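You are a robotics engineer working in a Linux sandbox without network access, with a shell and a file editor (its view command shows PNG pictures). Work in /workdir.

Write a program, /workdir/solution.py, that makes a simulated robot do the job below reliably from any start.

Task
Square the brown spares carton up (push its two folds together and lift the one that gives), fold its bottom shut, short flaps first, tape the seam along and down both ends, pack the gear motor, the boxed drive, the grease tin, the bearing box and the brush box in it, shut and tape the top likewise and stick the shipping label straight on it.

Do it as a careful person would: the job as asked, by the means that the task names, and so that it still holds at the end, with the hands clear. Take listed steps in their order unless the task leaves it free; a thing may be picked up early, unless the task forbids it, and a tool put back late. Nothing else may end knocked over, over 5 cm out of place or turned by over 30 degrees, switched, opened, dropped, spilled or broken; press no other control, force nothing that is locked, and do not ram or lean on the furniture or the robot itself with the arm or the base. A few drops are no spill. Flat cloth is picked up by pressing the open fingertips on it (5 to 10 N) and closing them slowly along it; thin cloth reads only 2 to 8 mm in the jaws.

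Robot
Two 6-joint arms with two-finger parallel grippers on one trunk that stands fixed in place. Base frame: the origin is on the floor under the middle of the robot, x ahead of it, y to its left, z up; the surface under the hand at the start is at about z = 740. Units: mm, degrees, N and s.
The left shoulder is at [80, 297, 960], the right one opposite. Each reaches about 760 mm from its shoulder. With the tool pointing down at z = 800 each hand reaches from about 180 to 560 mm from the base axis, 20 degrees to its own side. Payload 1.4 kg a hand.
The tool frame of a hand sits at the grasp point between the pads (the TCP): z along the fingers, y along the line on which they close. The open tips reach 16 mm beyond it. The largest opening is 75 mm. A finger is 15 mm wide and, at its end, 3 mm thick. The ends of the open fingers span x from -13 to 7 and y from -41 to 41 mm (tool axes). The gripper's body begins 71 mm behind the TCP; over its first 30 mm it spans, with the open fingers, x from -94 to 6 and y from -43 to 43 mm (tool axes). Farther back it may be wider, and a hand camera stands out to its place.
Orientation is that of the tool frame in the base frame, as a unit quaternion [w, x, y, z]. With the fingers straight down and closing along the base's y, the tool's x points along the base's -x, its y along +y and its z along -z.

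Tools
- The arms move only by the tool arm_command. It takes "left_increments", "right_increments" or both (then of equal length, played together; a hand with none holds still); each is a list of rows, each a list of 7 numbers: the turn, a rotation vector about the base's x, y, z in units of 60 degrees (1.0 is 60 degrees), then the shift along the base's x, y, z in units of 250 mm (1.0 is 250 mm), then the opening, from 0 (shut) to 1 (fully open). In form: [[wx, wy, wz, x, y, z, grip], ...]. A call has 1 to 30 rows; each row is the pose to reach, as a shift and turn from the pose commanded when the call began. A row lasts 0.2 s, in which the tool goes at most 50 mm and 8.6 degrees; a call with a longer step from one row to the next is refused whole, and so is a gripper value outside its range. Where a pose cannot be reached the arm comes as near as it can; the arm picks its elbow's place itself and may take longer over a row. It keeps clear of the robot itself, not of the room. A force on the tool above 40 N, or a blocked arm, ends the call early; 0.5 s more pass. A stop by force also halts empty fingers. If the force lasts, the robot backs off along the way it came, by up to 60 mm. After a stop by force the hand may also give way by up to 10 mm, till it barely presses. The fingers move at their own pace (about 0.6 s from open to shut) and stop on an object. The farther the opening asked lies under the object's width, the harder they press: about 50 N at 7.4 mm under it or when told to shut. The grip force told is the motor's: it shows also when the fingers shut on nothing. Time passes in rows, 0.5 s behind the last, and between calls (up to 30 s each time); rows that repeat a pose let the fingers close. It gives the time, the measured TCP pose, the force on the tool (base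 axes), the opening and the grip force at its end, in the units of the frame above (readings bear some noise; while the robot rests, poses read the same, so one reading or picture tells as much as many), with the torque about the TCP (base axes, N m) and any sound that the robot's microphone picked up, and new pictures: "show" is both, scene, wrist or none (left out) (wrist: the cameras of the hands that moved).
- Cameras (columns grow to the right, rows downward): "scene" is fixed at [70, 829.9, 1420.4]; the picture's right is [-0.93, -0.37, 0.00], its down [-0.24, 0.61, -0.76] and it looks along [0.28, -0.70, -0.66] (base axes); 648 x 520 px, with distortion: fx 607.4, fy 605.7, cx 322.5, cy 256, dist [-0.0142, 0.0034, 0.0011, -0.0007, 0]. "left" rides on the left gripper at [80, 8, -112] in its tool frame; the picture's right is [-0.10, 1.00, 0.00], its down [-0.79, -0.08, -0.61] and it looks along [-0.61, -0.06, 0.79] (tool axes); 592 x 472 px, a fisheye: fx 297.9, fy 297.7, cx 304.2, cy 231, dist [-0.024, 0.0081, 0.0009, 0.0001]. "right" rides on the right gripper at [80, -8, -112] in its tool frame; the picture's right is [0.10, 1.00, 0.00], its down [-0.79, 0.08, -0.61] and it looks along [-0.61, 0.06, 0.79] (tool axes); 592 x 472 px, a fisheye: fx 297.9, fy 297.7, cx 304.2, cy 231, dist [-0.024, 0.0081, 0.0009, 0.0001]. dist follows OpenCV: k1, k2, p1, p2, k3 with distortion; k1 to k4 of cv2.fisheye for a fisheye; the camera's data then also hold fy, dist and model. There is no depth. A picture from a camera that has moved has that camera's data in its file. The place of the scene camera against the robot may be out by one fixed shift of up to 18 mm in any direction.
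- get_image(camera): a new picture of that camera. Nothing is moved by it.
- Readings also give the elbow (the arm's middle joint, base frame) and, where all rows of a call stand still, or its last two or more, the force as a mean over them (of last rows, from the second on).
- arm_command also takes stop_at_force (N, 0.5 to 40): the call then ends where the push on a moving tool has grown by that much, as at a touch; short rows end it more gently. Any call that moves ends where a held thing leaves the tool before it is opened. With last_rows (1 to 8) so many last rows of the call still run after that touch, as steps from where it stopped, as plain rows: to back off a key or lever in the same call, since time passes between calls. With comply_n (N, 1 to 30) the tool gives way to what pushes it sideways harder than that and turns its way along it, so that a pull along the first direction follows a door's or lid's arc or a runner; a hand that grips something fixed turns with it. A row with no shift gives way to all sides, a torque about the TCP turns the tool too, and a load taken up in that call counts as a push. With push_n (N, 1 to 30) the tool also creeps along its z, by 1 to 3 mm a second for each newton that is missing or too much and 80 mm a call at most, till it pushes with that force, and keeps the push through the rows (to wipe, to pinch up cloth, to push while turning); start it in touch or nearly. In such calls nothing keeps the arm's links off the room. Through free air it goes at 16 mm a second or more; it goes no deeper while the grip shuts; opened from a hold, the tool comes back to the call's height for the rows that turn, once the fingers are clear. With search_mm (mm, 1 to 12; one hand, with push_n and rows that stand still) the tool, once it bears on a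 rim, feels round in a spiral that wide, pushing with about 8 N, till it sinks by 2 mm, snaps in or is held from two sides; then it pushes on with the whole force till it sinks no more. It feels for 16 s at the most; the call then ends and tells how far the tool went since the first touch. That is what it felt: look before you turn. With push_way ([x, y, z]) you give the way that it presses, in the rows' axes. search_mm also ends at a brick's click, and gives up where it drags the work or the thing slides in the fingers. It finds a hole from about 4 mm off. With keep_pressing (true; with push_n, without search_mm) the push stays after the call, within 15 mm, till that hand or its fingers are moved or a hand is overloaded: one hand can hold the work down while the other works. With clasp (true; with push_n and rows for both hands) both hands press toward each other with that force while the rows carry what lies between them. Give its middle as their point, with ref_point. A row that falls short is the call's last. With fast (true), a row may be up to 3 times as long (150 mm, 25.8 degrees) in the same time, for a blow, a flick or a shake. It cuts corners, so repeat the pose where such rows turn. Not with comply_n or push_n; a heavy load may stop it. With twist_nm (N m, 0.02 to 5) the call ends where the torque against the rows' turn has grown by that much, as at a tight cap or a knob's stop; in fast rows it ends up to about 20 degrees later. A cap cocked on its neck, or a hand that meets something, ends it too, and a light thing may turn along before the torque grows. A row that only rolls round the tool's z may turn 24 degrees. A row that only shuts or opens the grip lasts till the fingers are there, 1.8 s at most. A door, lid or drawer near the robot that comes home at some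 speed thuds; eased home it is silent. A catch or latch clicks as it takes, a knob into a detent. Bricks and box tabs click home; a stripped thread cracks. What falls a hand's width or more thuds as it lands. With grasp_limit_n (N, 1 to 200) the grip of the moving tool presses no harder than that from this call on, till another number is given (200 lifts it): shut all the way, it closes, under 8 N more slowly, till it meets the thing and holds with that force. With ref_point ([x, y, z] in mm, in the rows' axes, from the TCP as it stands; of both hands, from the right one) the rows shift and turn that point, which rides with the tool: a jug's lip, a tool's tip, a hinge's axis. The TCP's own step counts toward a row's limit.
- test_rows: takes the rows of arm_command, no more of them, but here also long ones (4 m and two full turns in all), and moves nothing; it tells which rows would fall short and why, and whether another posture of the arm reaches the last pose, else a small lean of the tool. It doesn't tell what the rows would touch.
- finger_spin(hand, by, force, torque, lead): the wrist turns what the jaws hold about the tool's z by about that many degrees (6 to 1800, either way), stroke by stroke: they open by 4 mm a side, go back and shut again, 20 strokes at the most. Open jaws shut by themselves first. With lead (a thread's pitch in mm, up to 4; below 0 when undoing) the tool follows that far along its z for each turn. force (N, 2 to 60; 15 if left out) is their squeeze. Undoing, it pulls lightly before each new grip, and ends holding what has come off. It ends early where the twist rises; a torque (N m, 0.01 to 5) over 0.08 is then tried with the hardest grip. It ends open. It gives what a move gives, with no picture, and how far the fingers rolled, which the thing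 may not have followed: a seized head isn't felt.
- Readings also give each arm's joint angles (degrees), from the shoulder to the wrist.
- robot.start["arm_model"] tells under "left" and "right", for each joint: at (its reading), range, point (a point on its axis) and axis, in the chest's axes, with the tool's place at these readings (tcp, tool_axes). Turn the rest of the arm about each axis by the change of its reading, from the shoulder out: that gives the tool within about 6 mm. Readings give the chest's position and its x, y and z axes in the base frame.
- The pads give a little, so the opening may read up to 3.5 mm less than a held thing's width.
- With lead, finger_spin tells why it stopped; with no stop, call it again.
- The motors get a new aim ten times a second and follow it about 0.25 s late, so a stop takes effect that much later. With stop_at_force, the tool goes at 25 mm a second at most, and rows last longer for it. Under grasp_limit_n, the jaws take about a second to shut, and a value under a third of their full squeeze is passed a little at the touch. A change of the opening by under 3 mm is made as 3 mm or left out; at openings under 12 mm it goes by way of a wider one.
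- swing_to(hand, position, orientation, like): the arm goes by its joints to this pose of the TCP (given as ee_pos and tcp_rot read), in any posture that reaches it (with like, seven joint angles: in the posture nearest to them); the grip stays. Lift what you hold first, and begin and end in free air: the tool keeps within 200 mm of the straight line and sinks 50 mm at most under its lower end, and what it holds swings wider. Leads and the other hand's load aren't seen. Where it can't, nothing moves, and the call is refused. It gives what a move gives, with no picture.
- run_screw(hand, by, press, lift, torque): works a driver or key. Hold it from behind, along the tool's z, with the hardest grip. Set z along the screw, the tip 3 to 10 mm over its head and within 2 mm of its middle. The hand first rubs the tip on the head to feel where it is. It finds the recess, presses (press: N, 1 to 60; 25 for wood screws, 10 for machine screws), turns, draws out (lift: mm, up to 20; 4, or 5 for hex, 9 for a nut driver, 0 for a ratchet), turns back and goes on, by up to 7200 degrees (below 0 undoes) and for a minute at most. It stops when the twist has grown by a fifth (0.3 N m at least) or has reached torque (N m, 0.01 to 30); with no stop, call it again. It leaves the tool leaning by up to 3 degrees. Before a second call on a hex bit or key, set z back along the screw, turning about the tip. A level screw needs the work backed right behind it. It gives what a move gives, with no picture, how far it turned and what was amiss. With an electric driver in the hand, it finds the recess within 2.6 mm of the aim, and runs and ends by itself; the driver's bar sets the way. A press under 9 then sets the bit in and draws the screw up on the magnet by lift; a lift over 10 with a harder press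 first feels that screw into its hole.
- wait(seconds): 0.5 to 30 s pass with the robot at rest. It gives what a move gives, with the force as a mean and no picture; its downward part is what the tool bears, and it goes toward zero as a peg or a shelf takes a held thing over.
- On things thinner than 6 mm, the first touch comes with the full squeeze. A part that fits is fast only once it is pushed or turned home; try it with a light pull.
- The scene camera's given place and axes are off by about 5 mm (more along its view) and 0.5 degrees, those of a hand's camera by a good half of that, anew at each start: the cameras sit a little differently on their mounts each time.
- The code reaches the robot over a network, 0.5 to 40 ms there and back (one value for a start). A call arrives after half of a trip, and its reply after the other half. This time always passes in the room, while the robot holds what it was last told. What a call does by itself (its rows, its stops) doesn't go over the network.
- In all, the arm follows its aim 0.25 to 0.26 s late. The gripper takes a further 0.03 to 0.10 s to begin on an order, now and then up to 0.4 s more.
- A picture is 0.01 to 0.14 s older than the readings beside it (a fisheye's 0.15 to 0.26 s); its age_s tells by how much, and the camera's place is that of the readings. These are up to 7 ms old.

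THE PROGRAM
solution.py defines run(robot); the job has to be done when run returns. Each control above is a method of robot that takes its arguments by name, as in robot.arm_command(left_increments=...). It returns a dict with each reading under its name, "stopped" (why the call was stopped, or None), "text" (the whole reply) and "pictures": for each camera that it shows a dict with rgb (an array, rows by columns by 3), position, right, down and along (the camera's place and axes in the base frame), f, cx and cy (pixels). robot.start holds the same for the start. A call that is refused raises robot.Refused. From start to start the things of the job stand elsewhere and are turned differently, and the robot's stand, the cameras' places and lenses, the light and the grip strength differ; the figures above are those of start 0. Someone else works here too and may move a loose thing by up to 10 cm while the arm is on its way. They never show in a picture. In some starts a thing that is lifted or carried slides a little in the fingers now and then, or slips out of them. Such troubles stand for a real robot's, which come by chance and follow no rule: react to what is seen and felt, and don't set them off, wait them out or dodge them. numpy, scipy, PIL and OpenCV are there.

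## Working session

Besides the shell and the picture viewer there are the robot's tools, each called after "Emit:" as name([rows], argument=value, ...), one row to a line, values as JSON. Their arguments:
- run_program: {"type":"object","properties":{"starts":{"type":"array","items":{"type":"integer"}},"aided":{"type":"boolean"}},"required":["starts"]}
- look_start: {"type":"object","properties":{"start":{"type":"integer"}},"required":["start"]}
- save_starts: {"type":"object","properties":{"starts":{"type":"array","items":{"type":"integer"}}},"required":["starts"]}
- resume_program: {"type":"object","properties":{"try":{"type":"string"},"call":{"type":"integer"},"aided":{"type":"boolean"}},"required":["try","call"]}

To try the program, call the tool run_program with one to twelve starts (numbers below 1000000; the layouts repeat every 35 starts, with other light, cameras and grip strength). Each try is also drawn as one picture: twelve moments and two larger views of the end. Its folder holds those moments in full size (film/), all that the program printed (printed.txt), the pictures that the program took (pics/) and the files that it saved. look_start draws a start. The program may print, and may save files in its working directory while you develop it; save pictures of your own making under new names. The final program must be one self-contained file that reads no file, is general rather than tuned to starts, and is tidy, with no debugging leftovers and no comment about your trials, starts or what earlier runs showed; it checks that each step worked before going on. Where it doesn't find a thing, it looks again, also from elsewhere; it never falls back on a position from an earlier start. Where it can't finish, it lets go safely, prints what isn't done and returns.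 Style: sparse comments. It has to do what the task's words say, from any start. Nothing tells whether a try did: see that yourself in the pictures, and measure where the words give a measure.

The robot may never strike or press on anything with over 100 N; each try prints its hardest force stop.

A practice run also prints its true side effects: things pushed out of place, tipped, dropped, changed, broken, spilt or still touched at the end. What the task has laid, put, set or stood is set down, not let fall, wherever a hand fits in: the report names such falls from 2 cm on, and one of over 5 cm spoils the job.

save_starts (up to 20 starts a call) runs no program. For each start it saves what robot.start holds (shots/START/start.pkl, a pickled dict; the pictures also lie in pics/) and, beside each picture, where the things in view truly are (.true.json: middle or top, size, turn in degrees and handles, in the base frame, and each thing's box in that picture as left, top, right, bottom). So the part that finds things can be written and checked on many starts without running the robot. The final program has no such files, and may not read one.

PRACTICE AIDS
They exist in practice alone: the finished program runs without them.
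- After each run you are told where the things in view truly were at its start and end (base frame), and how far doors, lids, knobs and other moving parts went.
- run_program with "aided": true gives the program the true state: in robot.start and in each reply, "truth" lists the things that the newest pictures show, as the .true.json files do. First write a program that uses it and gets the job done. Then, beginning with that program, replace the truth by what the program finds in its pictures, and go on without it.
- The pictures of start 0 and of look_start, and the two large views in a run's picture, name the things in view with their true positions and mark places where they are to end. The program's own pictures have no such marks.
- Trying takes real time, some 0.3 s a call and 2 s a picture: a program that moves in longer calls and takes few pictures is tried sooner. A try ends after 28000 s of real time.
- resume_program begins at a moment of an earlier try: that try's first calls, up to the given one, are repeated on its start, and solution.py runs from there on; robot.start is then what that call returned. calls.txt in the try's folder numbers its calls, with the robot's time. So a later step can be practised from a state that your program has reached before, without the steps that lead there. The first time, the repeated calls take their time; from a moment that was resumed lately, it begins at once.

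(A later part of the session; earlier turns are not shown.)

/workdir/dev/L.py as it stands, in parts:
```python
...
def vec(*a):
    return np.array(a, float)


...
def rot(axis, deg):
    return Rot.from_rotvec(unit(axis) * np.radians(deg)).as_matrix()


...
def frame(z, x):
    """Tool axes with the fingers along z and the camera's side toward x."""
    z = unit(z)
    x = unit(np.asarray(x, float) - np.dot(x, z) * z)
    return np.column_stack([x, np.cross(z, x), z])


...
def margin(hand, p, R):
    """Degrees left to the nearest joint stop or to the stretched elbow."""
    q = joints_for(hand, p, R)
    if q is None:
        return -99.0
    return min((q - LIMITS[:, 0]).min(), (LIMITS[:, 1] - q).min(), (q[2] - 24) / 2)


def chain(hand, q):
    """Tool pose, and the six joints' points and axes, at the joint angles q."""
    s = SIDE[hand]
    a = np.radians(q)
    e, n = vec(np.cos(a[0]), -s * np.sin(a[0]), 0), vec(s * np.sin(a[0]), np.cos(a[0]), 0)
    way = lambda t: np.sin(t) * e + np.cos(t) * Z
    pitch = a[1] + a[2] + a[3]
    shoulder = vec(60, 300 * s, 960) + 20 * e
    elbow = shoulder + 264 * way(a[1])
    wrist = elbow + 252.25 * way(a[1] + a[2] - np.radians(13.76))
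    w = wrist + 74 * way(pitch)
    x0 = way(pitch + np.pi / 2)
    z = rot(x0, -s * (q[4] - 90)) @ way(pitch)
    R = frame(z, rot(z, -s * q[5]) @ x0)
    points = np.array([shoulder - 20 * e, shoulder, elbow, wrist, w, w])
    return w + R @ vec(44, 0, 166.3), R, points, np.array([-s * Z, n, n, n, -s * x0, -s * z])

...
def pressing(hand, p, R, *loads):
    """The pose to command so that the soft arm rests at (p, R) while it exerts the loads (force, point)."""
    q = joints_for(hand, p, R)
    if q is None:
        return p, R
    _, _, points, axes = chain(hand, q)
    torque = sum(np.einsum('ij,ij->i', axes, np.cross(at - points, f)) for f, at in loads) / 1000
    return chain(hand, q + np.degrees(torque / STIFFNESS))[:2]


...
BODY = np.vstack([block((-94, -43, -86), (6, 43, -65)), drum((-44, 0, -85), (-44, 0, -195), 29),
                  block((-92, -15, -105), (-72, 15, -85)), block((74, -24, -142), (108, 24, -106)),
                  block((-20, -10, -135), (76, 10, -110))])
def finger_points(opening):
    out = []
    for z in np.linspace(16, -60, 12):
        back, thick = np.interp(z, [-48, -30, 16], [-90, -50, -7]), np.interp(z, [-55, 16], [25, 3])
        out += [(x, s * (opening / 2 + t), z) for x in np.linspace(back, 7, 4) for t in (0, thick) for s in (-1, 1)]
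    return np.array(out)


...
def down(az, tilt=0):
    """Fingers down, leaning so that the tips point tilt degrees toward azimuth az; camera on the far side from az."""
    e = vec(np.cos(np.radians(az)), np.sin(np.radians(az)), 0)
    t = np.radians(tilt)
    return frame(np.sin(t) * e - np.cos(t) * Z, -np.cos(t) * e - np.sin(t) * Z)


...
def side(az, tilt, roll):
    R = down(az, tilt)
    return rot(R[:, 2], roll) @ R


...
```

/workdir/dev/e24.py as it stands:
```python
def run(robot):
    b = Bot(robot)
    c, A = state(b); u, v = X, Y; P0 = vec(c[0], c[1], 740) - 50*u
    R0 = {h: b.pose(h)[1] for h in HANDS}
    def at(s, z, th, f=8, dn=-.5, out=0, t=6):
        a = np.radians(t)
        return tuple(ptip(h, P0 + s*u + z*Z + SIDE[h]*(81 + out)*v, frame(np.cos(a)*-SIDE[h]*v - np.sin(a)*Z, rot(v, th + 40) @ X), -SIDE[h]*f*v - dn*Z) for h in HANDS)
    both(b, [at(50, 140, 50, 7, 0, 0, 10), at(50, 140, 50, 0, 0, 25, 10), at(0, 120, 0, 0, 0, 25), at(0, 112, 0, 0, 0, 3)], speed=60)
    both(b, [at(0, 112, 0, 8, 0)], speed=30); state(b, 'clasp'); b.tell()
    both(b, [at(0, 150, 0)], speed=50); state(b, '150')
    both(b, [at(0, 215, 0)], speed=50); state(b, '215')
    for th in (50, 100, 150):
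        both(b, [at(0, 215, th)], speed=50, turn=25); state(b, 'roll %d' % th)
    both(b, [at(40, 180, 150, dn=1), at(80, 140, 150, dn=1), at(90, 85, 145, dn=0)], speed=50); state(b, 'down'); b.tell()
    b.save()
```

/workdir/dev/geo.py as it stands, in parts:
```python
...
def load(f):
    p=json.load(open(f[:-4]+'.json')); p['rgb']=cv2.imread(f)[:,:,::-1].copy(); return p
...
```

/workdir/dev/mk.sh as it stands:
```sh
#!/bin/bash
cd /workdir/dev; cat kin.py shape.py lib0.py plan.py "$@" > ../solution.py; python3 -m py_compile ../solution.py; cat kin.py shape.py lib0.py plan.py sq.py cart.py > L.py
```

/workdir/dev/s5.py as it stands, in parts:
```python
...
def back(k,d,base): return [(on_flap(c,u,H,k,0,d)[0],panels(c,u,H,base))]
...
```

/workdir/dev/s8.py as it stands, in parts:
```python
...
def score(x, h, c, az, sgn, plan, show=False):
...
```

Emit:
resume_program(try="051_start5", call=263, aided=true)

```text
start 5: the program ran to its end; ended at 510 s after 16 calls; force stops 0; side effects: so carton is still touched; so carton back is still touched; picture: runs/052_start5/film.png
truly, at the start (base frame, mm): brown spares carton middle [385.0, 80.0, 742.0], turned -90.0 degrees; gear motor middle [311.0, -405.0, 760.0], turned -94.0 degrees; brown spares carton inside top [340.0, 80.0, 823.0], turned -90.0 degrees; boxed drive middle [587.0, 87.0, 756.0], turned -173.0 degrees; grease tin middle [374.0, -472.0, 760.0], turned 178.0 degrees; bearing box middle [252.0, 440.0, 754.0], turned -60.0 degrees; brush box middle [502.0, 400.0, 751.0], turned -91.0 degrees; shipping label middle [505.0, 295.0, 815.0], turned -90.0 degrees; label feeder middle [531.0, 295.0, 777.0], turned -90.0 degrees; brown spares carton left wall middle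 [385.0, 115.0, 748.0], turned to 2.0 degrees (shut 90.0, open 0.0); red tape gun middle [409.0, -296.0, 769.0], turned 10.0 degrees; brown spares carton left bottom flap middle [298.0, 115.0, 748.0], turned to 0.0 degrees (shut 90.0, open 0.0); brown spares carton left top flap middle [472.0, 115.0, 748.0], turned to 0.0 degrees (shut 90.0, open 0.0); brown spares carton front bottom flap middle [294.0, 80.0, 742.0], turned to 0.0 degrees (shut 90.0, open 0.0); brown spares carton front top flap middle [476.0, 80.0, 742.0], turned to 0.0 degrees (shut 90.0, open 0.0); brown spares carton right bottom flap middle [298.0, -115.0, 745.0], turned to -0.0 degrees (shut 90.0, open 0.0)
truly, at the end (base frame, mm): brown spares carton middle [399.0, 80.0, 808.0], turned 1.0 degrees; gear motor middle [311.0, -405.0, 760.0], turned -94.0 degrees; brown spares carton inside top [407.0, -1.0, 763.0], turned 1.0 degrees; boxed drive middle [587.0, 87.0, 756.0], turned -173.0 degrees; grease tin middle [374.0, -472.0, 760.0], turned 178.0 degrees; bearing box middle [252.0, 440.0, 754.0], turned -60.0 degrees; brush box middle [502.0, 400.0, 751.0], turned -91.0 degrees; shipping label middle [505.0, 295.0, 815.0], turned -90.0 degrees; brown spares carton back wall middle [403.0, -83.0, 806.0], turned to 90.2 degrees (shut 90.0, open 0.0); brown spares carton back top flap middle [392.0, -84.0, 897.0], turned to 0.3 degrees (shut 90.0, open 0.0); brown spares carton front top flap middle [388.0, 78.0, 899.0], turned to 1.0 degrees (shut 90.0, open 0.0); brown spares carton front bottom flap middle [407.0, 40.0, 758.0], turned to 90.2 degrees (shut 90.0, open 0.0); brown spares carton back bottom flap middle [409.0, -42.0, 757.0], turned to 90.2 degrees (shut 90.0, open 0.0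); brown spares carton right wall middle [517.0, 1.0, 822.0], turned to 89.8 degrees (shut 90.0, open 0.0); brown spares carton right bottom flap middle [483.0, 1.0, 771.0], turned to 89.9 degrees (shut 90.0, open 0.0); brown spares carton right top flap middle [506.0, 0.0, 909.0], turned to 0.0 degrees (shut 90.0, open 0.0)
truly, parts that move: brown spares carton left wall turns from 90 (shut) to 0 (open) degrees: 2 at the start, 2 to 89.8 on the way, 89.8 at the end; brown spares carton left bottom flap turns from 90 (shut) to 0 (open) degrees: 0 at the start, 0 to 90 on the way, 89.9 at the end; brown spares carton left top flap turns from 90 (shut) to 0 (open) degrees: 0 at the start, 0 to 0 on the way, -0 at the end; brown spares carton front bottom flap turns from 90 (shut) to 0 (open) degrees: 0 at the start, 0 to 90.3 on the way, 90.2 at the end; brown spares carton front top flap turns from 90 (shut) to 0 (open) degrees: 0 at the start, 0 to 1.2 on the way, 1 at the end; brown spares carton right bottom flap turns from 90 (shut) to 0 (open) degrees: -0 at the start, -0 to 90 on the way, 89.9 at the end; brown spares carton back wall turns from 90 (shut) to 0 (open) degrees: 90.2 at the start, 90.2 to 90.2 on the way, 90.2 at the end; brown spares carton back top flap turns from 90 (shut) to 0 (open) degrees: -0.1 at the start, -0.1 to 0.3 on the way, 0.3 at the end
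clasp [89.8] bb=90 fb=90 rb=89 c [412.  -0. 872.] e1 [-1.   -0.01 -0.  ] e2 [ 0.  0. -1.] L [ 51.  11. -81.] R [52. 14. 78.] [1. 8. 0.] [-1. -8.  2.]
[4]  t=493.9 l p=[360.1  96.4 861.7] dp=[ 7.5 10.   1.4] dr=[-0.1  0.9  2.9] F=[0.7 8.3 0.2] T=[-0.02, -0.02, -0.08] open=0.0 ff=40 q=[8, 31, 151, -62, 9, -80]
[4]  t=493.9 r p=[360.1 -93.9 858.6] dp=[ 7.5 -9.5 -1.6] dr=[-0.9  0.2 -2.4] F=[-0.7 -7.9  1.6] T=[0.05, 0.02, 0.06] open=0.0 ff=40 q=[9, 30, 150, -54, 9, -86]
150 [89.8] bb=90 fb=90 rb=89 c [411.  -1. 895.] e1 [-0.98 -0.01  0.22] e2 [-0.22  0.03 -0.98] L [ 50.   9. -81.] R [51. 13. 78.] [0. 8. 1.] [-1. -6. -2.]
215 [89.8] bb=90 fb=90 rb=89 c [388.   2. 918.] e1 [-0.5  -0.06  0.86] e2 [-0.87  0.03 -0.5 ] L [ 48.   5. -81.] R [52.  8. 78.] [ 1.  6. -1.] [-0. -6. -1.]
roll 50 [89.8] bb=90 fb=90 c [353.   2. 909.] e1 [ 0.26 -0.05  0.96] e2 [-0.97 -0.04  0.26] L [ 50.   5. -81.] R [51.  9. 79.] [-0.  6.  0.] [-1. -4. -2.]
roll 100 [89.8] bb=90 fb=90 c [359.  -0. 908.] e1 [ 0.3  -0.    0.95] e2 [-0.95 -0.06  0.3 ] L [ 51.  11. -81.] R [49. 16. 77.] [-2.  7. -1.] [ 0. -7.  0.]
roll 150 [89.8] bb=90 fb=90 lb=89 c [330.  -1. 918.] e1 [0.8  0.02 0.6 ] e2 [-0.6  -0.02  0.8 ] L [ 53.  12. -80.] R [48. 16. 77.] [ 2.  8. -1.] [ 1. -6.  0.]
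down [89.8] bb=90 fb=90 rb=89 c [401.  -2. 807.] e1 [0.99 0.02 0.13] e2 [-0.13 -0.01  0.99] L [ 54.  14. -80.] R [50. 17. 76.] [-0.  7. -0.] [ 2. -6. -2.]
[16]  t=510.2 l p=[451.2  95.  830.8] dp=[ 4.9 12.7  4.7] dr=[1.1 0.2 2.6] F=[-0.1  6.7 -0.4] T=[0.06, 0.0, -0.02] open=0.0 ff=40 q=[5, 56, 101, -15, 10, 43]
[16]  t=510.2 r p=[450.9 -92.5 831.2] dp=[  4.4 -12.2   5.1] dr=[ 1.   0.1 -1.2] F=[ 1.8 -6.5 -2.1] T=[0.02, 0.06, 0.05] open=0.0 ff=40 q=[6, 57, 101, -20, 7, 47]
```

```bash
cd /workdir/dev; cat > s9.py <<'E'
from L import *
import itertools
def walls():
    return [(vec(s*116.7,0,830), np.eye(3), vec(1.8,84,91)) for s in (1,-1)] + [(vec(0,s*81.7,832), np.eye(3), vec(119,1.8,93)) for s in (1,-1)]
def pts(op): return np.vstack([finger_points(op), BODY])
for z in (780, 800):
  print('z', z)
  for v in (0, 30, 50):
    row = []
    for u in (-80,-60,-40,-20,0,20,40,60,80):
        bestv = (-99,)
        for be, ga, ps in itertools.product(range(-20,36,5), (0,6,12), (-30,-20,-10,0,10,20,30)):
            R = rot(Z, ps) @ rot(X, ga) @ rot(Y, be) @ down(0)
            P = pts(60) @ R.T + vec(u, v, z); low = P[:,2] < 945
            d = np.minimum(115 - np.abs(P[low,0]), 80 - np.abs(P[low,1])); up = np.maximum(P[low,2] - 924, 0)
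            g = np.where(d > 0, np.hypot(d, up), np.where(up > 0, up, d)).min()
            if g > bestv[0]: bestv = (g, be, ga, ps)
        row.append('%3d(%d,%d,%d)' % bestv)
    print(v, ' '.join(row))
E
python3 s9.py
```

```text
z 780
0   8(35,0,0)  14(30,0,0)  11(20,12,10)  18(15,0,0)  13(5,6,0)   7(-5,6,0)   4(-20,6,0) -11(-20,6,0) -31(-20,0,0)
30   4(35,0,-20)  12(35,6,-20)  10(25,12,-10)  13(20,12,-20)   8(5,12,-10)   7(-5,12,0)   4(-20,12,0) -11(-20,6,0) -31(-20,0,0)
50  -6(35,0,-30)  -6(35,0,-30)  -6(25,6,-30)  -5(15,12,-30)  -5(15,12,-30) -10(5,12,-20) -12(-10,12,0) -13(-20,12,0) -31(-20,0,0)
z 800
0  20(35,0,0)  17(25,0,0)  15(20,0,0)  18(15,0,0)  13(5,6,0)   7(-5,6,0)   4(-20,6,0) -11(-20,6,0) -31(-20,0,0)
30  11(35,12,-10)  12(35,6,-20)  11(25,12,-20)  13(20,12,-20)   8(5,12,-10)   7(-5,12,0)   4(-20,12,0) -11(-20,6,0) -31(-20,0,0)
50  -6(25,6,-30)  -6(25,6,-30)  -6(25,6,-30)  -5(15,12,-30)  -5(15,12,-30) -10(5,12,-20) -12(-10,12,0) -13(-20,12,0) -31(-20,0,0)
```

```bash
cd /workdir; python3 - <<'E'
import cv2,numpy as np,glob,json
ims=[]
for n in (0,5,13,21,25,27):
    for cam in ('right','left'):
        f='shots/%d/pics/000_%s'%(n,cam)
        T=json.load(open(f+'.true.json'))['things']; im=cv2.imread(f+'.png')
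        for t in T:
            if t['name'] in ('gear motor','grease tin','boxed drive','bearing box','brush box') and 'box' in t:
                l,tp,r,b=t['box']; cx,cy=(l+r)//2,(tp+b)//2
                p=cv2.getRectSubPix(im,(80,80),(float(cx),float(cy)))[::-1,::-1]; p=cv2.resize(p,(200,200),interpolation=cv2.INTER_CUBIC); cv2.putText(p,'%d %s'%(n,t['name']),(2,12),0,.45,(0,255,255),1); ims.append(p)
print(len(ims), T[0].keys())
ims=ims[:21]
while len(ims)%7: ims.append(ims[0]*0)
cv2.imwrite('/tmp/m.png',np.vstack([np.hstack(ims[i:i+7]) for i in range(0,len(ims),7)]))
E
```

```text
55 dict_keys(['name', 'centre', 'size', 'yaw', 'tilt', 'foot_top_z', 'box'])
```

View /tmp/m.png

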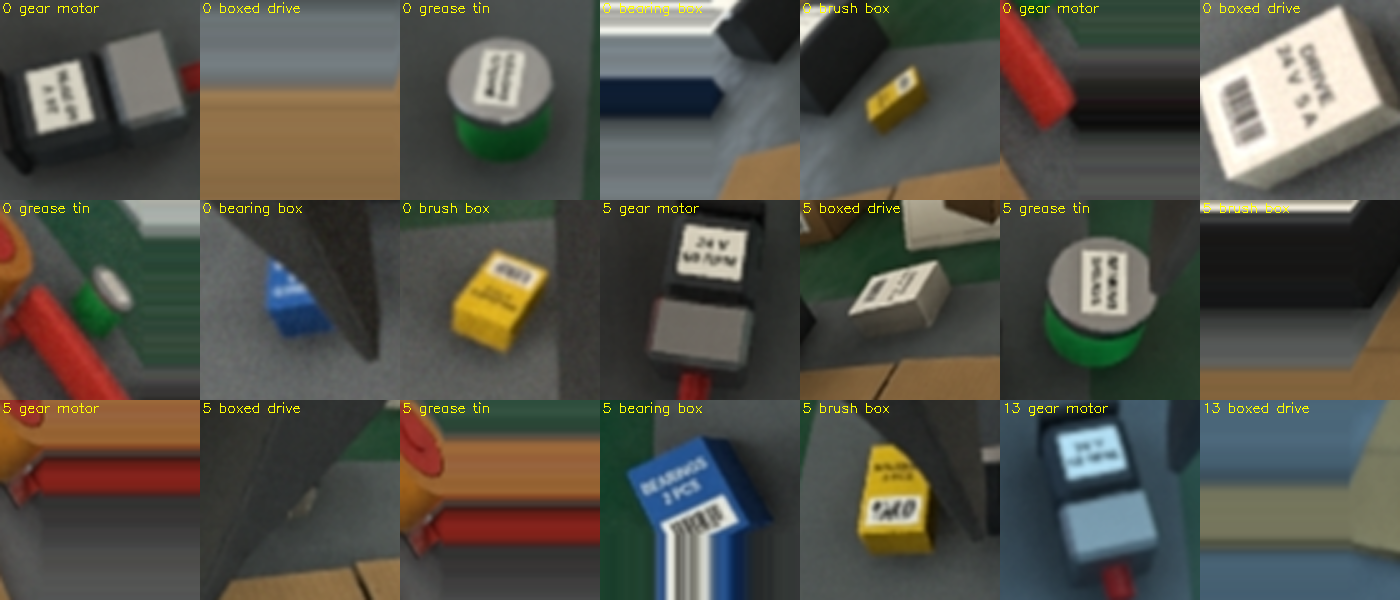

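```bash
cd /workdir
mkdir -p src; cat dev/e6.py; cat > src/core.py <<'E'
"""Set up the brown spares carton, tape its bottom, pack it, tape its top and label it."""
import cv2
import numpy as np
from scipy.optimize import least_squares
from scipy.spatial.transform import Rotation

X, Y, Z = EYE = np.eye(3)
HANDS = ('left', 'right')
SIDE = {'left': 1, 'right': -1}
OTHER = {'left': 'right', 'right': 'left'}
TABLE = 740.0
TIP = 16.0
LIMITS = np.array([[-148, 173], [-88, 118], [2, 175], [-88, 88], [2, 178], [-118, 118]], float)
STIFFNESS = np.array([80, 80, 80, 10, 10, 10.0])  # N m per radian


class Failed(Exception):
    """A step did not work."""


# Geometry. Most of these functions take whole batches.

def vec(*a):
    return np.stack(np.broadcast_arrays(*a), -1).astype(float)


def dot(a, b):
    return (a * b).sum(-1)


def norm(a):
    return np.sqrt(dot(a, a))


def unit(a):
    return a / np.maximum(norm(a), 1e-9)[..., None]


def sin(deg):
    return np.sin(np.radians(deg))


def cos(deg):
    return np.cos(np.radians(deg))


def heading(deg):
    return vec(cos(deg), sin(deg), 0)


def azimuth(a):
    return np.degrees(np.arctan2(a[..., 1], a[..., 0]))


def wrap(deg, period=360):
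    return (deg + period / 2) % period - period / 2


def rot(axis, deg):
    w = unit(axis) * np.radians(deg)[..., None]
    return Rotation.from_rotvec(w.reshape(-1, 3)).as_matrix().reshape(*w.shape, 3)


def turn_between(A, B):
    """The rotation vector, in degrees, that takes A to B."""
    return Rotation.from_matrix(B @ A.T).as_rotvec(degrees=True)


def apply(R, a):
    return dot(R, np.asarray(a)[..., None, :])


def frame(z, x):
    """Tool axes with the fingers along z and the camera's side toward x."""
    z = unit(z)
    x = unit(x - dot(x, z)[..., None] * z)
    x, z = np.broadcast_arrays(x, z)
    return np.stack([x, np.cross(z, x), z], -1)


def aimed(az, tilt, roll=0):
    """Fingers leaning from straight down toward az; with no roll the camera is underneath."""
    return rot(Z, az) @ rot(-Y, tilt) @ frame(-Z, -X) @ rot(Z, roll)


def search(score, lo, hi, size=240, rounds=7, first=None):
    """Maximises a batched score within bounds."""
    rng = np.random.default_rng(1)
    lo, hi = np.asarray(lo, float), np.asarray(hi, float)
    x = rng.uniform(lo, hi, (3 * size, len(lo)))
    if first is not None:
        x = np.vstack([first, x])
    s = score(x)
    for k in range(rounds):
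        best = np.argsort(-s)[:size // 12]
        step = (hi - lo) * .1 * .62 ** k
        new = np.clip(x[rng.choice(best, size)] + step * rng.normal(size=(size, len(lo))), lo, hi)
        x, s = np.vstack([x[best], new]), np.concatenate([s[best], score(new)])
    return x[np.argmax(s)], s.max()


# The arms' kinematics and shape.

def joints_for(hand, p, R):
    """Joint angles for a tool pose, and the degrees left to the nearest stop (below 0: out of reach)."""
    s, x, z = SIDE[hand], R[..., 0], R[..., 2]
    w = p - 166.3 * z - 44 * x - vec(60, 300 * s, 960)
    az = azimuth(w)
    e = heading(az)
    pitch = wrap(np.degrees(np.arctan2(dot(z, e), z[..., 2])) - 135) + 135
    r, h = dot(w, e) - 20 - 74 * sin(pitch), w[..., 2] - 74 * cos(pitch)
    c = (r * r + h * h - 264 ** 2 - 252.25 ** 2) / (2 * 264 * 252.25)
    bend = np.degrees(np.arccos(np.clip(c, -1, 1)))
    q2 = np.degrees(np.arctan2(r, h) - np.arctan2(252.25 * sin(bend), 264 + 252.25 * cos(bend)))
    out = np.degrees(np.arcsin(np.clip(dot(z, heading(az + 90)), -1, 1)))
    x0 = cos(pitch)[..., None] * e - sin(pitch)[..., None] * Z
    roll = np.degrees(np.arctan2(dot(x, np.cross(z, x0)), dot(x, x0)))
    q = vec(-s * az, q2, bend + 13.76, pitch - q2 - bend - 13.76, 90 + s * out, -s * roll)
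    room = np.minimum(q - LIMITS[:, 0], LIMITS[:, 1] - q).min(-1)
    return q, np.minimum(room, (bend - 10) / 2) - 100 * np.maximum(c - 1, 0)


def chain(hand, q):
    """Tool pose, and the six joints' points and axes, at the joint angles q."""
    s = SIDE[hand]
    q1, q2, q3, q4, q5, q6 = np.moveaxis(q, -1, 0)[..., None]
    e, n = heading(-s * q1[..., 0]), heading(90 - s * q1[..., 0])

    def way(t):
        return sin(t) * e + cos(t) * Z

    pitch = q2 + q3 + q4
    base = vec(60, 300 * s, 960) + 0 * e
    shoulder = base + 20 * e
    elbow = shoulder + 264 * way(q2)
    wrist = elbow + 252.25 * way(q2 + q3 - 13.76)
    w, x0 = wrist + 74 * way(pitch), way(pitch + 90)
    z = sin(q5) * way(pitch) - s * cos(q5) * n
    R = frame(z, cos(q6) * x0 - s * sin(q6) * np.cross(z, x0))
    points = np.stack([base, shoulder, elbow, wrist, w, w], -2)
    return w + 44 * R[..., 0] + 166.3 * z, R, points, np.stack([-s * Z + 0 * e, n, n, n, -s * x0, -s * z], -2)


def pressing(hand, p, R, *loads):
    """The pose to command so that the soft arm rests at (p, R) while it exerts the loads (force, point)."""
    q, room = joints_for(hand, p, R)
    if room < -5:
        return p, R
    points, axes = chain(hand, q)[2:]
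    torque = sum(dot(axes, np.cross(at - points, force)) for force, at in loads) / 1000
    return chain(hand, q + np.degrees(torque / STIFFNESS))[:2]


PALM = np.array([(x, y, -77, 12) for x in (-84, -57, -30, -3) for y in (-33, -11, 11, 33)]
                + [(-44, 0, z, 31) for z in (-110, -140, -170)] + [(-80, 0, -96, 15), (91, -8, -124, 22), (91, 8, -124, 22)]
                + [(x, 0, -122, 12) for x in (0, 22, 44, 66)], float)
FINGER = np.array([(x, r, z, r) for z, r, xs in ((14, 2, (-6, 5)), (2, 3.5, (-17, -7, 4)), (-12, 6, (-28, -14, 1)),
                                                 (-28, 8, (-42, -22, -1)), (-48, 11, (-80, -55, -30, -4))) for x in xs], float)


def hand_balls(opening, fingers=True):
    """The gripper as balls (x, y, z, radius) in the tool's axes."""
    one = FINGER + (0, opening / 2, 0, 0)
    return np.vstack([one, one * (1, -1, 1, 1), PALM]) if fingers else PALM


def arm_balls(hand, q, balls):
    """Centres and radii of the given balls, which ride on the tool, and of those of the arm."""
    p, R, at, axes = chain(hand, q)
    up = -SIDE[hand] * axes[..., 4, :]
    shoulder, elbow, wrist, w = (at[..., k, :] for k in (1, 2, 3, 4))
    links = [(w + t * up, 31) for t in (15, -15, -45, -70)] + [(wrist + t * axes[..., 3, :], 33) for t in (-15, 15)]
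    links += [(wrist + t * (elbow - wrist), 37) for t in np.linspace(.15, 1, 6)]
    links += [(elbow + t * (shoulder - elbow), 42) for t in (.2, .4, .6)]
    centres = np.concatenate([p[..., None, :] + balls[:, :3] @ np.swapaxes(R, -1, -2), np.stack([c for c, _ in links], -2)], -2)
    return centres, np.concatenate([balls[:, 3], [r for _, r in links]])


def block(centre, az, size):
    """An upright box on the table, as middle, axes and half sizes."""
    return vec(centre[0], centre[1], TABLE + size[2] / 2), rot(Z, az), np.array(size) / 2


def gaps(centres, radii, boxes):
    """The distance from each ball to the nearest box."""
    flat = centres.reshape(-1, 3).astype(np.float32)
    least = np.full(len(flat), 999, np.float32)
    for middle, axes, half in boxes:
        d = np.abs(np.float32(axes.T) @ flat.T - np.float32(middle @ axes)[:, None]) - np.float32(half)[:, None]
        least = np.minimum(least, np.sqrt((np.maximum(d, 0) ** 2).sum(0)) + np.minimum(d.max(0), 0))
    return least.reshape(centres.shape[:-1]) - radii


def link_box(a, b, r):
    return (a + b) / 2, frame(b - a, X if abs(unit(b - a)[0]) < .9 else Y), vec(r, r, norm(b - a) / 2 + r / 2)


def arm_boxes(hand, p, R, opening):
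    at, axes = chain(hand, joints_for(hand, p, R)[0])[2:]
    up = -SIDE[hand] * axes[4]
    parts = (((-10, 0, -6), (17, opening / 2 + 10, 22)), ((-44, 0, -56), (51, max(43, opening / 2 + 25), 30)),
             ((-44, 0, -140), (30, 30, 56)), ((46, 0, -124), (62, 24, 18)))
    return [(p + R @ vec(*c), R, vec(*half)) for c, half in parts] + [
        link_box(at[4] + 15 * up, at[4] - 74 * up, 34), link_box(at[2], at[3], 36), link_box(at[1], at[2], 40)]


TOP = (vec(400, 0, TABLE - 200), EYE, vec(1500, 1500, 200))
TRUNK = [(vec(60, 300 * s, 850), EYE, vec(50, 50, 115)) for s in (1, -1)] + [(vec(-60, 0, 1100), EYE, vec(60, 50, 400))]


def ease(hand, p, R, balls, boxes):
    """How well poses can be taken: the least of the joints' room in degrees and the clearance in millimetres."""
    q, room = joints_for(hand, p, R)
    return np.minimum(room, gaps(*arm_balls(hand, q, balls), boxes).min(-1)) if boxes else room
E
cat > dev/t1.py <<'E'
import sys,time; sys.path.insert(0,'/workdir/src')
from core import *
import L
rng=np.random.default_rng(0)
R=aimed(rng.uniform(-60,60,5),rng.uniform(0,60,5),rng.uniform(-60,60,5)); p=vec(400,0,850)+rng.normal(size=(5,3))*30
for h in HANDS:
    q,m=joints_for(h,p,R); print(np.abs(q[0]-L.joints_for(h,p[0],R[0])).max(), m[0], L.margin(h,p[0],R[0]), np.abs(chain(h,q)[0]-p).max(), np.abs(chain(h,q)[1]-R).max())
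    print(np.abs(pressing(h,p[0],R[0],(5*X,p[0]))[0]-L.pressing(h,p[0],R[0],(5*X,p[0]))[0]).max(), np.abs(aimed(20,30,40)-L.side(20,30,40)).max())
R=aimed(rng.uniform(-60,60,1000),30,0); t=time.time(); ease('left',p[0],R,hand_balls(60),TRUNK*4); print(time.time()-t)
E
cd dev; python3 t1.py
```

```text
def run(robot):
    b = Bot(robot)
    at, RL, RR, A = open_up(b)
    R2 = rot(X, -22) @ down(0, 25)
    both(b, [at(*s) for s in [(45,5),(60,4),(75,3),(90,3)]], speed=60); carton(b, '90')
    both(b, [at(th,0) for th in (75,60,45,30,20)], speed=60); carton(b, 'rel')
    both(b, [at(th,4) for th in (30,45,60,75,90)], speed=60); carton(b, '90')
    b.take(robot.wait(seconds=25))
    both(b, [at(th,0) for th in (75,60,45,30,20)], speed=60); carton(b, 'rel after 25 s')
    both(b, [at(*s) for s in [(30,4),(45,4),(60,4),(75,3),(90,3),(90,3,0),(90,3,0,100,0,slerp(RR,R2,.8)),(100,2,0,100,3,R2)]], speed=60); carton(b)
    b.move(left=[tip(A + vec(-20,-50,50), RL), tip(vec(320,300,900), RL)]); carton(b)
    for th in range(110, 171, 20):
        b.move(right=[at(th, 1, 0, 100, 3, R2)[1]], speed=50, hold=1); carton(b)
    b.move(right=[at(th, 0, 0, 100, 0, R2)[1] for th in range(170, 80, -10)], speed=60); carton(b)
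    p, R = b.cmd['right']
    b.move(right=[(p + vec(0,-80,40), R)]); carton(b)
    b.take(robot.wait(seconds=5)); carton(b)
    b.save()
2.1316282072803006e-14 34.87116230259917 34.75116230259916 2.2737367544323206e-13 5.551115123125783e-16
1.2079226507921703e-13 2.220446049250313e-16
1.7763568394002505e-14 36.3846579071832 36.3846579071832 6.331011034543688 6.661338147750939e-16
1.4210854715202004e-13 2.220446049250313e-16
0.016808271408081055
```

```bash
cd /workdir; cat > dev/s10.py <<'E'
import sys,time; sys.path.insert(0,'/workdir/src')
from core import *
def walls(c, az, top=925):
    u, v = heading(az), heading(az+90)
    return [block(c + s*116.7*u, az, (3.5,167,top-744)) for s in (1,-1)] + [block(c + s*81.7*v, az, (237,3.5,top-740)) for s in (1,-1)]
def plan(hand, c, az, at, flip, z=785, op=58, show=False):
    u, v = heading(az), heading(az+90); W = walls(c, az); P = c + at[0]*u + at[1]*v + z*Z
    t = np.array([0,.2,.4,.6,.8,1])[:,None]
    balls = np.vstack([hand_balls(op), [(x,y,22,10) for x in (-20,20) for y in (-15,15)]])
    def poses(x):
        a = x[:,None,:3] + t**1.5*x[:,None,3:6]
        R = rot(Z, az + flip + a[...,2]) @ rot(X, a[...,1]) @ rot(Y, a[...,0]) @ frame(-Z, X)
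        return P + t*(200*Z + x[:,None,6:7]*u + x[:,None,7:8]*v), R
    def score(x):
        p, R = poses(x); return ease(hand, p, R, balls, W).min(1) - .03*np.abs(x[:,:3]).sum(1)
    x, s = search(score, [-35,-14,-25,-30,-35,-30,-50,-40], [10,14,25,30,35,30,50,40], rounds=9)
    p, R = poses(x[None]); q, room = joints_for(hand, p, R)
    return '%3d(r%d %d,%d,%d)' % (ease(hand, p, R, balls, W).min(), room.min(), *x[:3])
if __name__ == '__main__':
  for cx, cy, az in ((360,0,90),(440,0,90),(440,80,90),(420,80,60),(460,80,60),(400,0,0)):
    for flip in (0,180):
        print(cx, cy, az, flip, end=': ')
        for lane in (28,-28):
            print(' '.join(plan('left', vec(cx,cy,0), az, (uu*(1 if flip==0 else -1), lane), flip) for uu in (0,30,55)), end=' | ')
        print()
E
cd dev; time python3 s10.py
```

```text
360 0 90 0:   3(r27 0,0,12)  -2(r0 -10,1,24)  -2(r9 3,0,0) |   7(r31 -4,-9,-25)  -1(r28 -11,-1,-25)  -2(r24 3,0,0) | 
360 0 90 180:   5(r5 -6,-2,-16)   4(r4 -14,0,-17)   3(r3 -21,3,-17) |   0(r0 0,14,-10)  -2(r-2 -9,14,-8)  -3(r-3 8,13,-16) | 
440 0 90 0:   4(r13 -1,1,13)  -1(r7 -11,0,19)  -2(r28 3,0,0) |   7(r15 -1,-13,4)   1(r14 -12,-2,-25)   1(r6 -20,1,-25) | 
440 0 90 180:   5(r8 -2,-2,-14)   5(r7 -13,0,-14)   4(r5 -22,3,-13) |   2(r2 -1,14,-7)   1(r1 -11,14,-5)   0(r0 -20,14,-4) | 
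440 80 90 0:   5(r24 -2,2,14)   0(r8 -11,-1,16)   0(r1 -20,0,0) |  10(r25 -6,-9,-25)   4(r23 -14,-3,-25)   4(r17 -21,0,-25) | 
440 80 90 180:   5(r5 -1,-4,-2)   4(r4 -13,-3,-1)   3(r4 -22,-2,-3) |   8(r8 -6,14,-2)   6(r6 -14,14,-1)   2(r2 -22,14,0) | 
420 80 60 0:   4(r11 -1,3,0)   2(r31 -13,1,0)   2(r21 -22,1,0) |  11(r33 -5,-14,-3)  10(r26 -19,-13,-11)   8(r23 -28,-14,-12) | 
420 80 60 180:   3(r27 0,-3,0)   2(r28 -13,-1,0)   2(r35 -23,-1,0) |  11(r21 -5,14,3)  10(r23 -19,14,11)   8(r21 -27,13,12) | 
460 80 60 0:   3(r21 -1,3,0)   2(r12 -13,1,0)   2(r30 -22,1,0) |  11(r31 -5,-14,-3)  10(r21 -19,-13,-11)   8(r11 -28,-13,-12) | 
460 80 60 180:   4(r28 -1,-3,0)   2(r27 -13,-1,0)   2(r27 -23,-1,0) |  11(r22 -5,14,3)  10(r15 -19,14,11)   8(r24 -28,14,12) | 
400 0 0 0:   3(r3 -5,3,19)   3(r3 -13,0,19)   2(r2 -21,-3,20) |  -2(r-2 0,-14,12)  -4(r-4 -7,-14,10)  -4(r-4 10,-14,19) | 
400 0 0 180:   2(r21 0,0,-13)  -2(r0 -10,-1,-25)  -2(r17 3,-1,0) |   6(r24 -3,8,24)  -2(r2 -10,1,25)  -2(r13 3,0,0) | 
real	0m6.481s
user	0m12.497s
sys	0m0.284s
```

```bash
cd /workdir; python3 - <<'E'
import cv2,numpy as np
a=cv2.imread('runs/047_start5/pics/267_left.png')[::-1,::-1][0:220,400:592]
b=cv2.imread('start0/pics/000_left.png') if 0 else cv2.imread('shots/5/pics/000_left.png')[::-1,::-1][0:300,100:500]
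a=cv2.resize(a,None,fx=3,fy=3,interpolation=cv2.INTER_CUBIC); b=cv2.resize(b,None,fx=2.2,fy=2.2,interpolation=cv2.INTER_CUBIC)
g=lambda x:(255*(x/255.)**.6).astype(np.uint8)
cv2.imwrite('/tmp/m.png',np.hstack([g(a),g(b)]))
E
```

```text
(no output)
```

View /tmp/m.png

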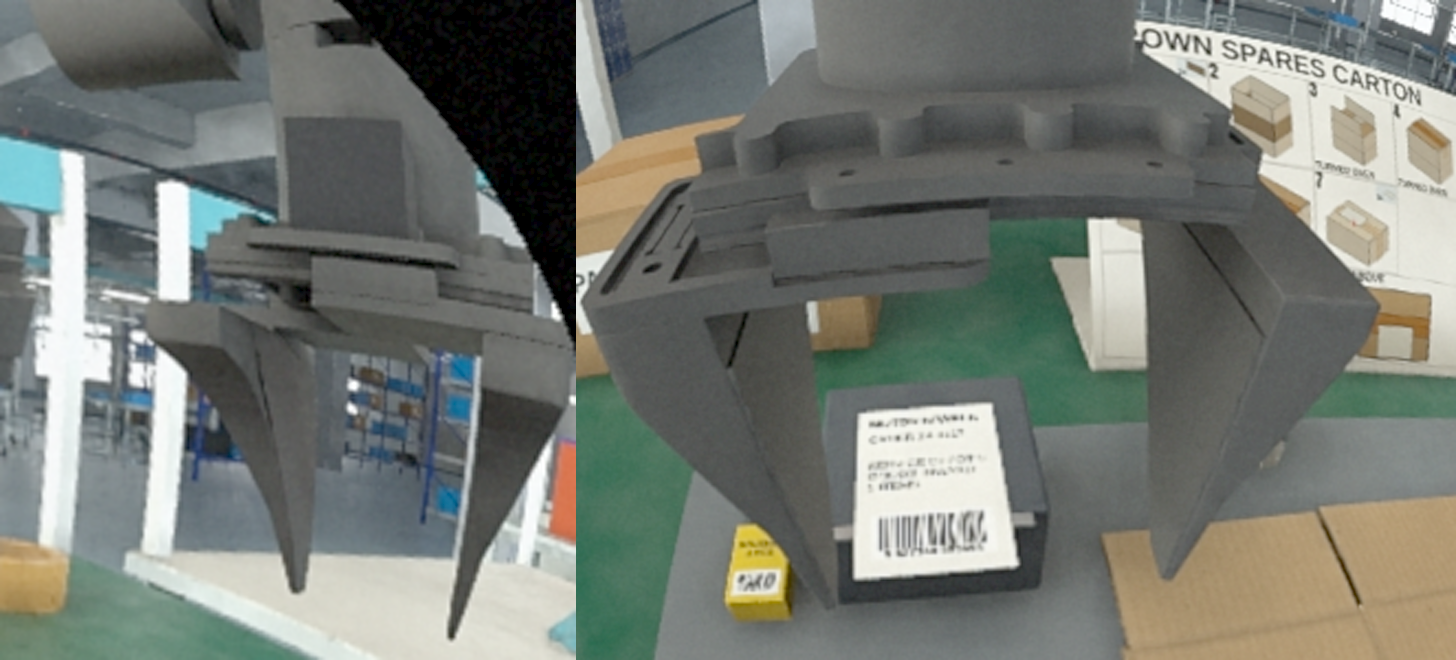

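```bash
cd /workdir/dev; cat geo.py top.py; python3 - <<'E'
import geo,cv2,numpy as np,json,inspect
ims=[]
for n in (0,2,7,9,12,14,19,22,23,24,30,33):
    cam=geo.load('/workdir/shots/%d/pics/000_scene'%n) if 0 else None
print([ (k,str(inspect.signature(v))) for k,v in vars(geo).items() if inspect.isfunction(v)])
E
```

```text
import json,cv2,numpy as np,glob,os
from camerr import proj
def load(f):
    p=json.load(open(f[:-4]+'.json')); p['rgb']=cv2.imread(f)[:,:,::-1].copy(); return p
def rays(p,uv):
    uv=np.asarray(uv,float).reshape(-1,2); R=np.array([p['right'],p['down'],p['along']]).T
    x=(uv[:,0]-p['cx'])/p['f']; y=(uv[:,1]-p['cy'])/p['fy']; k=p['dist']
    if p['model']=='fisheye':
        td=np.hypot(x,y); th=td.copy()
        for _ in range(8): th=td/(1+k[0]*th**2+k[1]*th**4+k[2]*th**6+k[3]*th**8)
        s=np.sin(th)/np.maximum(td,1e-9); d=np.c_[x*s,y*s,np.cos(th)]
    else:
        u=cv2.undistortPoints(uv.reshape(-1,1,2),np.array([[p['f'],0,p['cx']],[0,p['fy'],p['cy']],[0,0,1]]),np.array(k,float)).reshape(-1,2); d=np.c_[u,np.ones(len(u))]
    return d@R.T
def onz(p,uv,z):
    d=rays(p,uv); o=np.array(p['position']); return o+d*((z-o[2])/d[:,2])[:,None]
def warp(p,o,ex,ey,w,h,s=1.0):
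    u,v=np.meshgrid(np.arange(int(w*s))/s,np.arange(int(h*s))/s)
    P=np.asarray(o,float)+u.reshape(-1,1)*np.asarray(ex,float)+v.reshape(-1,1)*np.asarray(ey,float)
    m=proj(p,P).reshape(*u.shape,2).astype(np.float32)
    return cv2.remap(p['rgb'],m[...,0],m[...,1],cv2.INTER_CUBIC)
def top(p,z=740,x=(150,1100),y=(-700,700),s=1.0,grid=100):
    im=warp(p,(x[1],y[1],z),(0,-1,0),(-1,0,0),y[1]-y[0],x[1]-x[0],s).copy()
    if grid:
        for X in range(-(-x[0]//grid)*grid,x[1],grid):
            for Y in range(-(-y[0]//grid)*grid,y[1],grid):
                c=(int((y[1]-Y)*s),int((x[1]-X)*s)); cv2.drawMarker(im,c,(255,0,255),0,6)
            cv2.putText(im,str(X),(0,int((x[1]-X)*s)),0,.45,(255,255,0),1)
        for Y in range(-(-y[0]//grid)*grid,y[1],grid): cv2.putText(im,str(Y),(int((y[1]-Y)*s)-10,12),0,.45,(255,255,0),1)
    return im
def show(im,f='/tmp/m.png'): cv2.imwrite(f,im[:,:,::-1])
import sys,pickle,cv2,numpy as np
from geo import *
ims=[]
for n in map(int,sys.argv[1:]):
    st=pickle.load(open('/workdir/shots/%d/start.pkl'%n,'rb')); c=st['pictures']['scene']
    xs,ys=np.meshgrid(np.arange(900,-50,-3.),np.arange(700,-700,-3.),indexing='ij')
    P=np.stack([xs,ys,0*xs+740],-1).reshape(-1,3)
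    R=np.array([c['right'],c['down'],c['along']]); q=(P-np.array(c['position']))@R.T
    u=(c['f']*q[:,0]/q[:,2]+c['cx']).reshape(xs.shape); v=(c['f']*q[:,1]/q[:,2]+c['cy']).reshape(xs.shape)
    im=cv2.remap(np.ascontiguousarray(c['rgb'][...,::-1]),u.astype('f'),v.astype('f'),1)
    for x in (200,300,400,500,600): cv2.line(im,(0,(900-x)//3),(12,(900-x)//3),(0,255,255)); cv2.drawMarker(im,(233,(900-x)//3),(0,255,255),0,6)
    cv2.putText(im,str(n),(4,16),0,.6,(0,255,255),2); ims.append(im)
cv2.imwrite('/tmp/m.png',np.vstack([np.hstack(ims[i:i+3]) for i in range(0,len(ims),3)]))
[('proj', '(p, P, R=None, t=None)'), ('load', '(f)'), ('rays', '(p, uv)'), ('onz', '(p, uv, z)'), ('warp', '(p, o, ex, ey, w, h, s=1.0)'), ('top', '(p, z=740, x=(150, 1100), y=(-700, 700), s=1.0, grid=100)'), ('show', "(im, f='/tmp/m.png')")]
```

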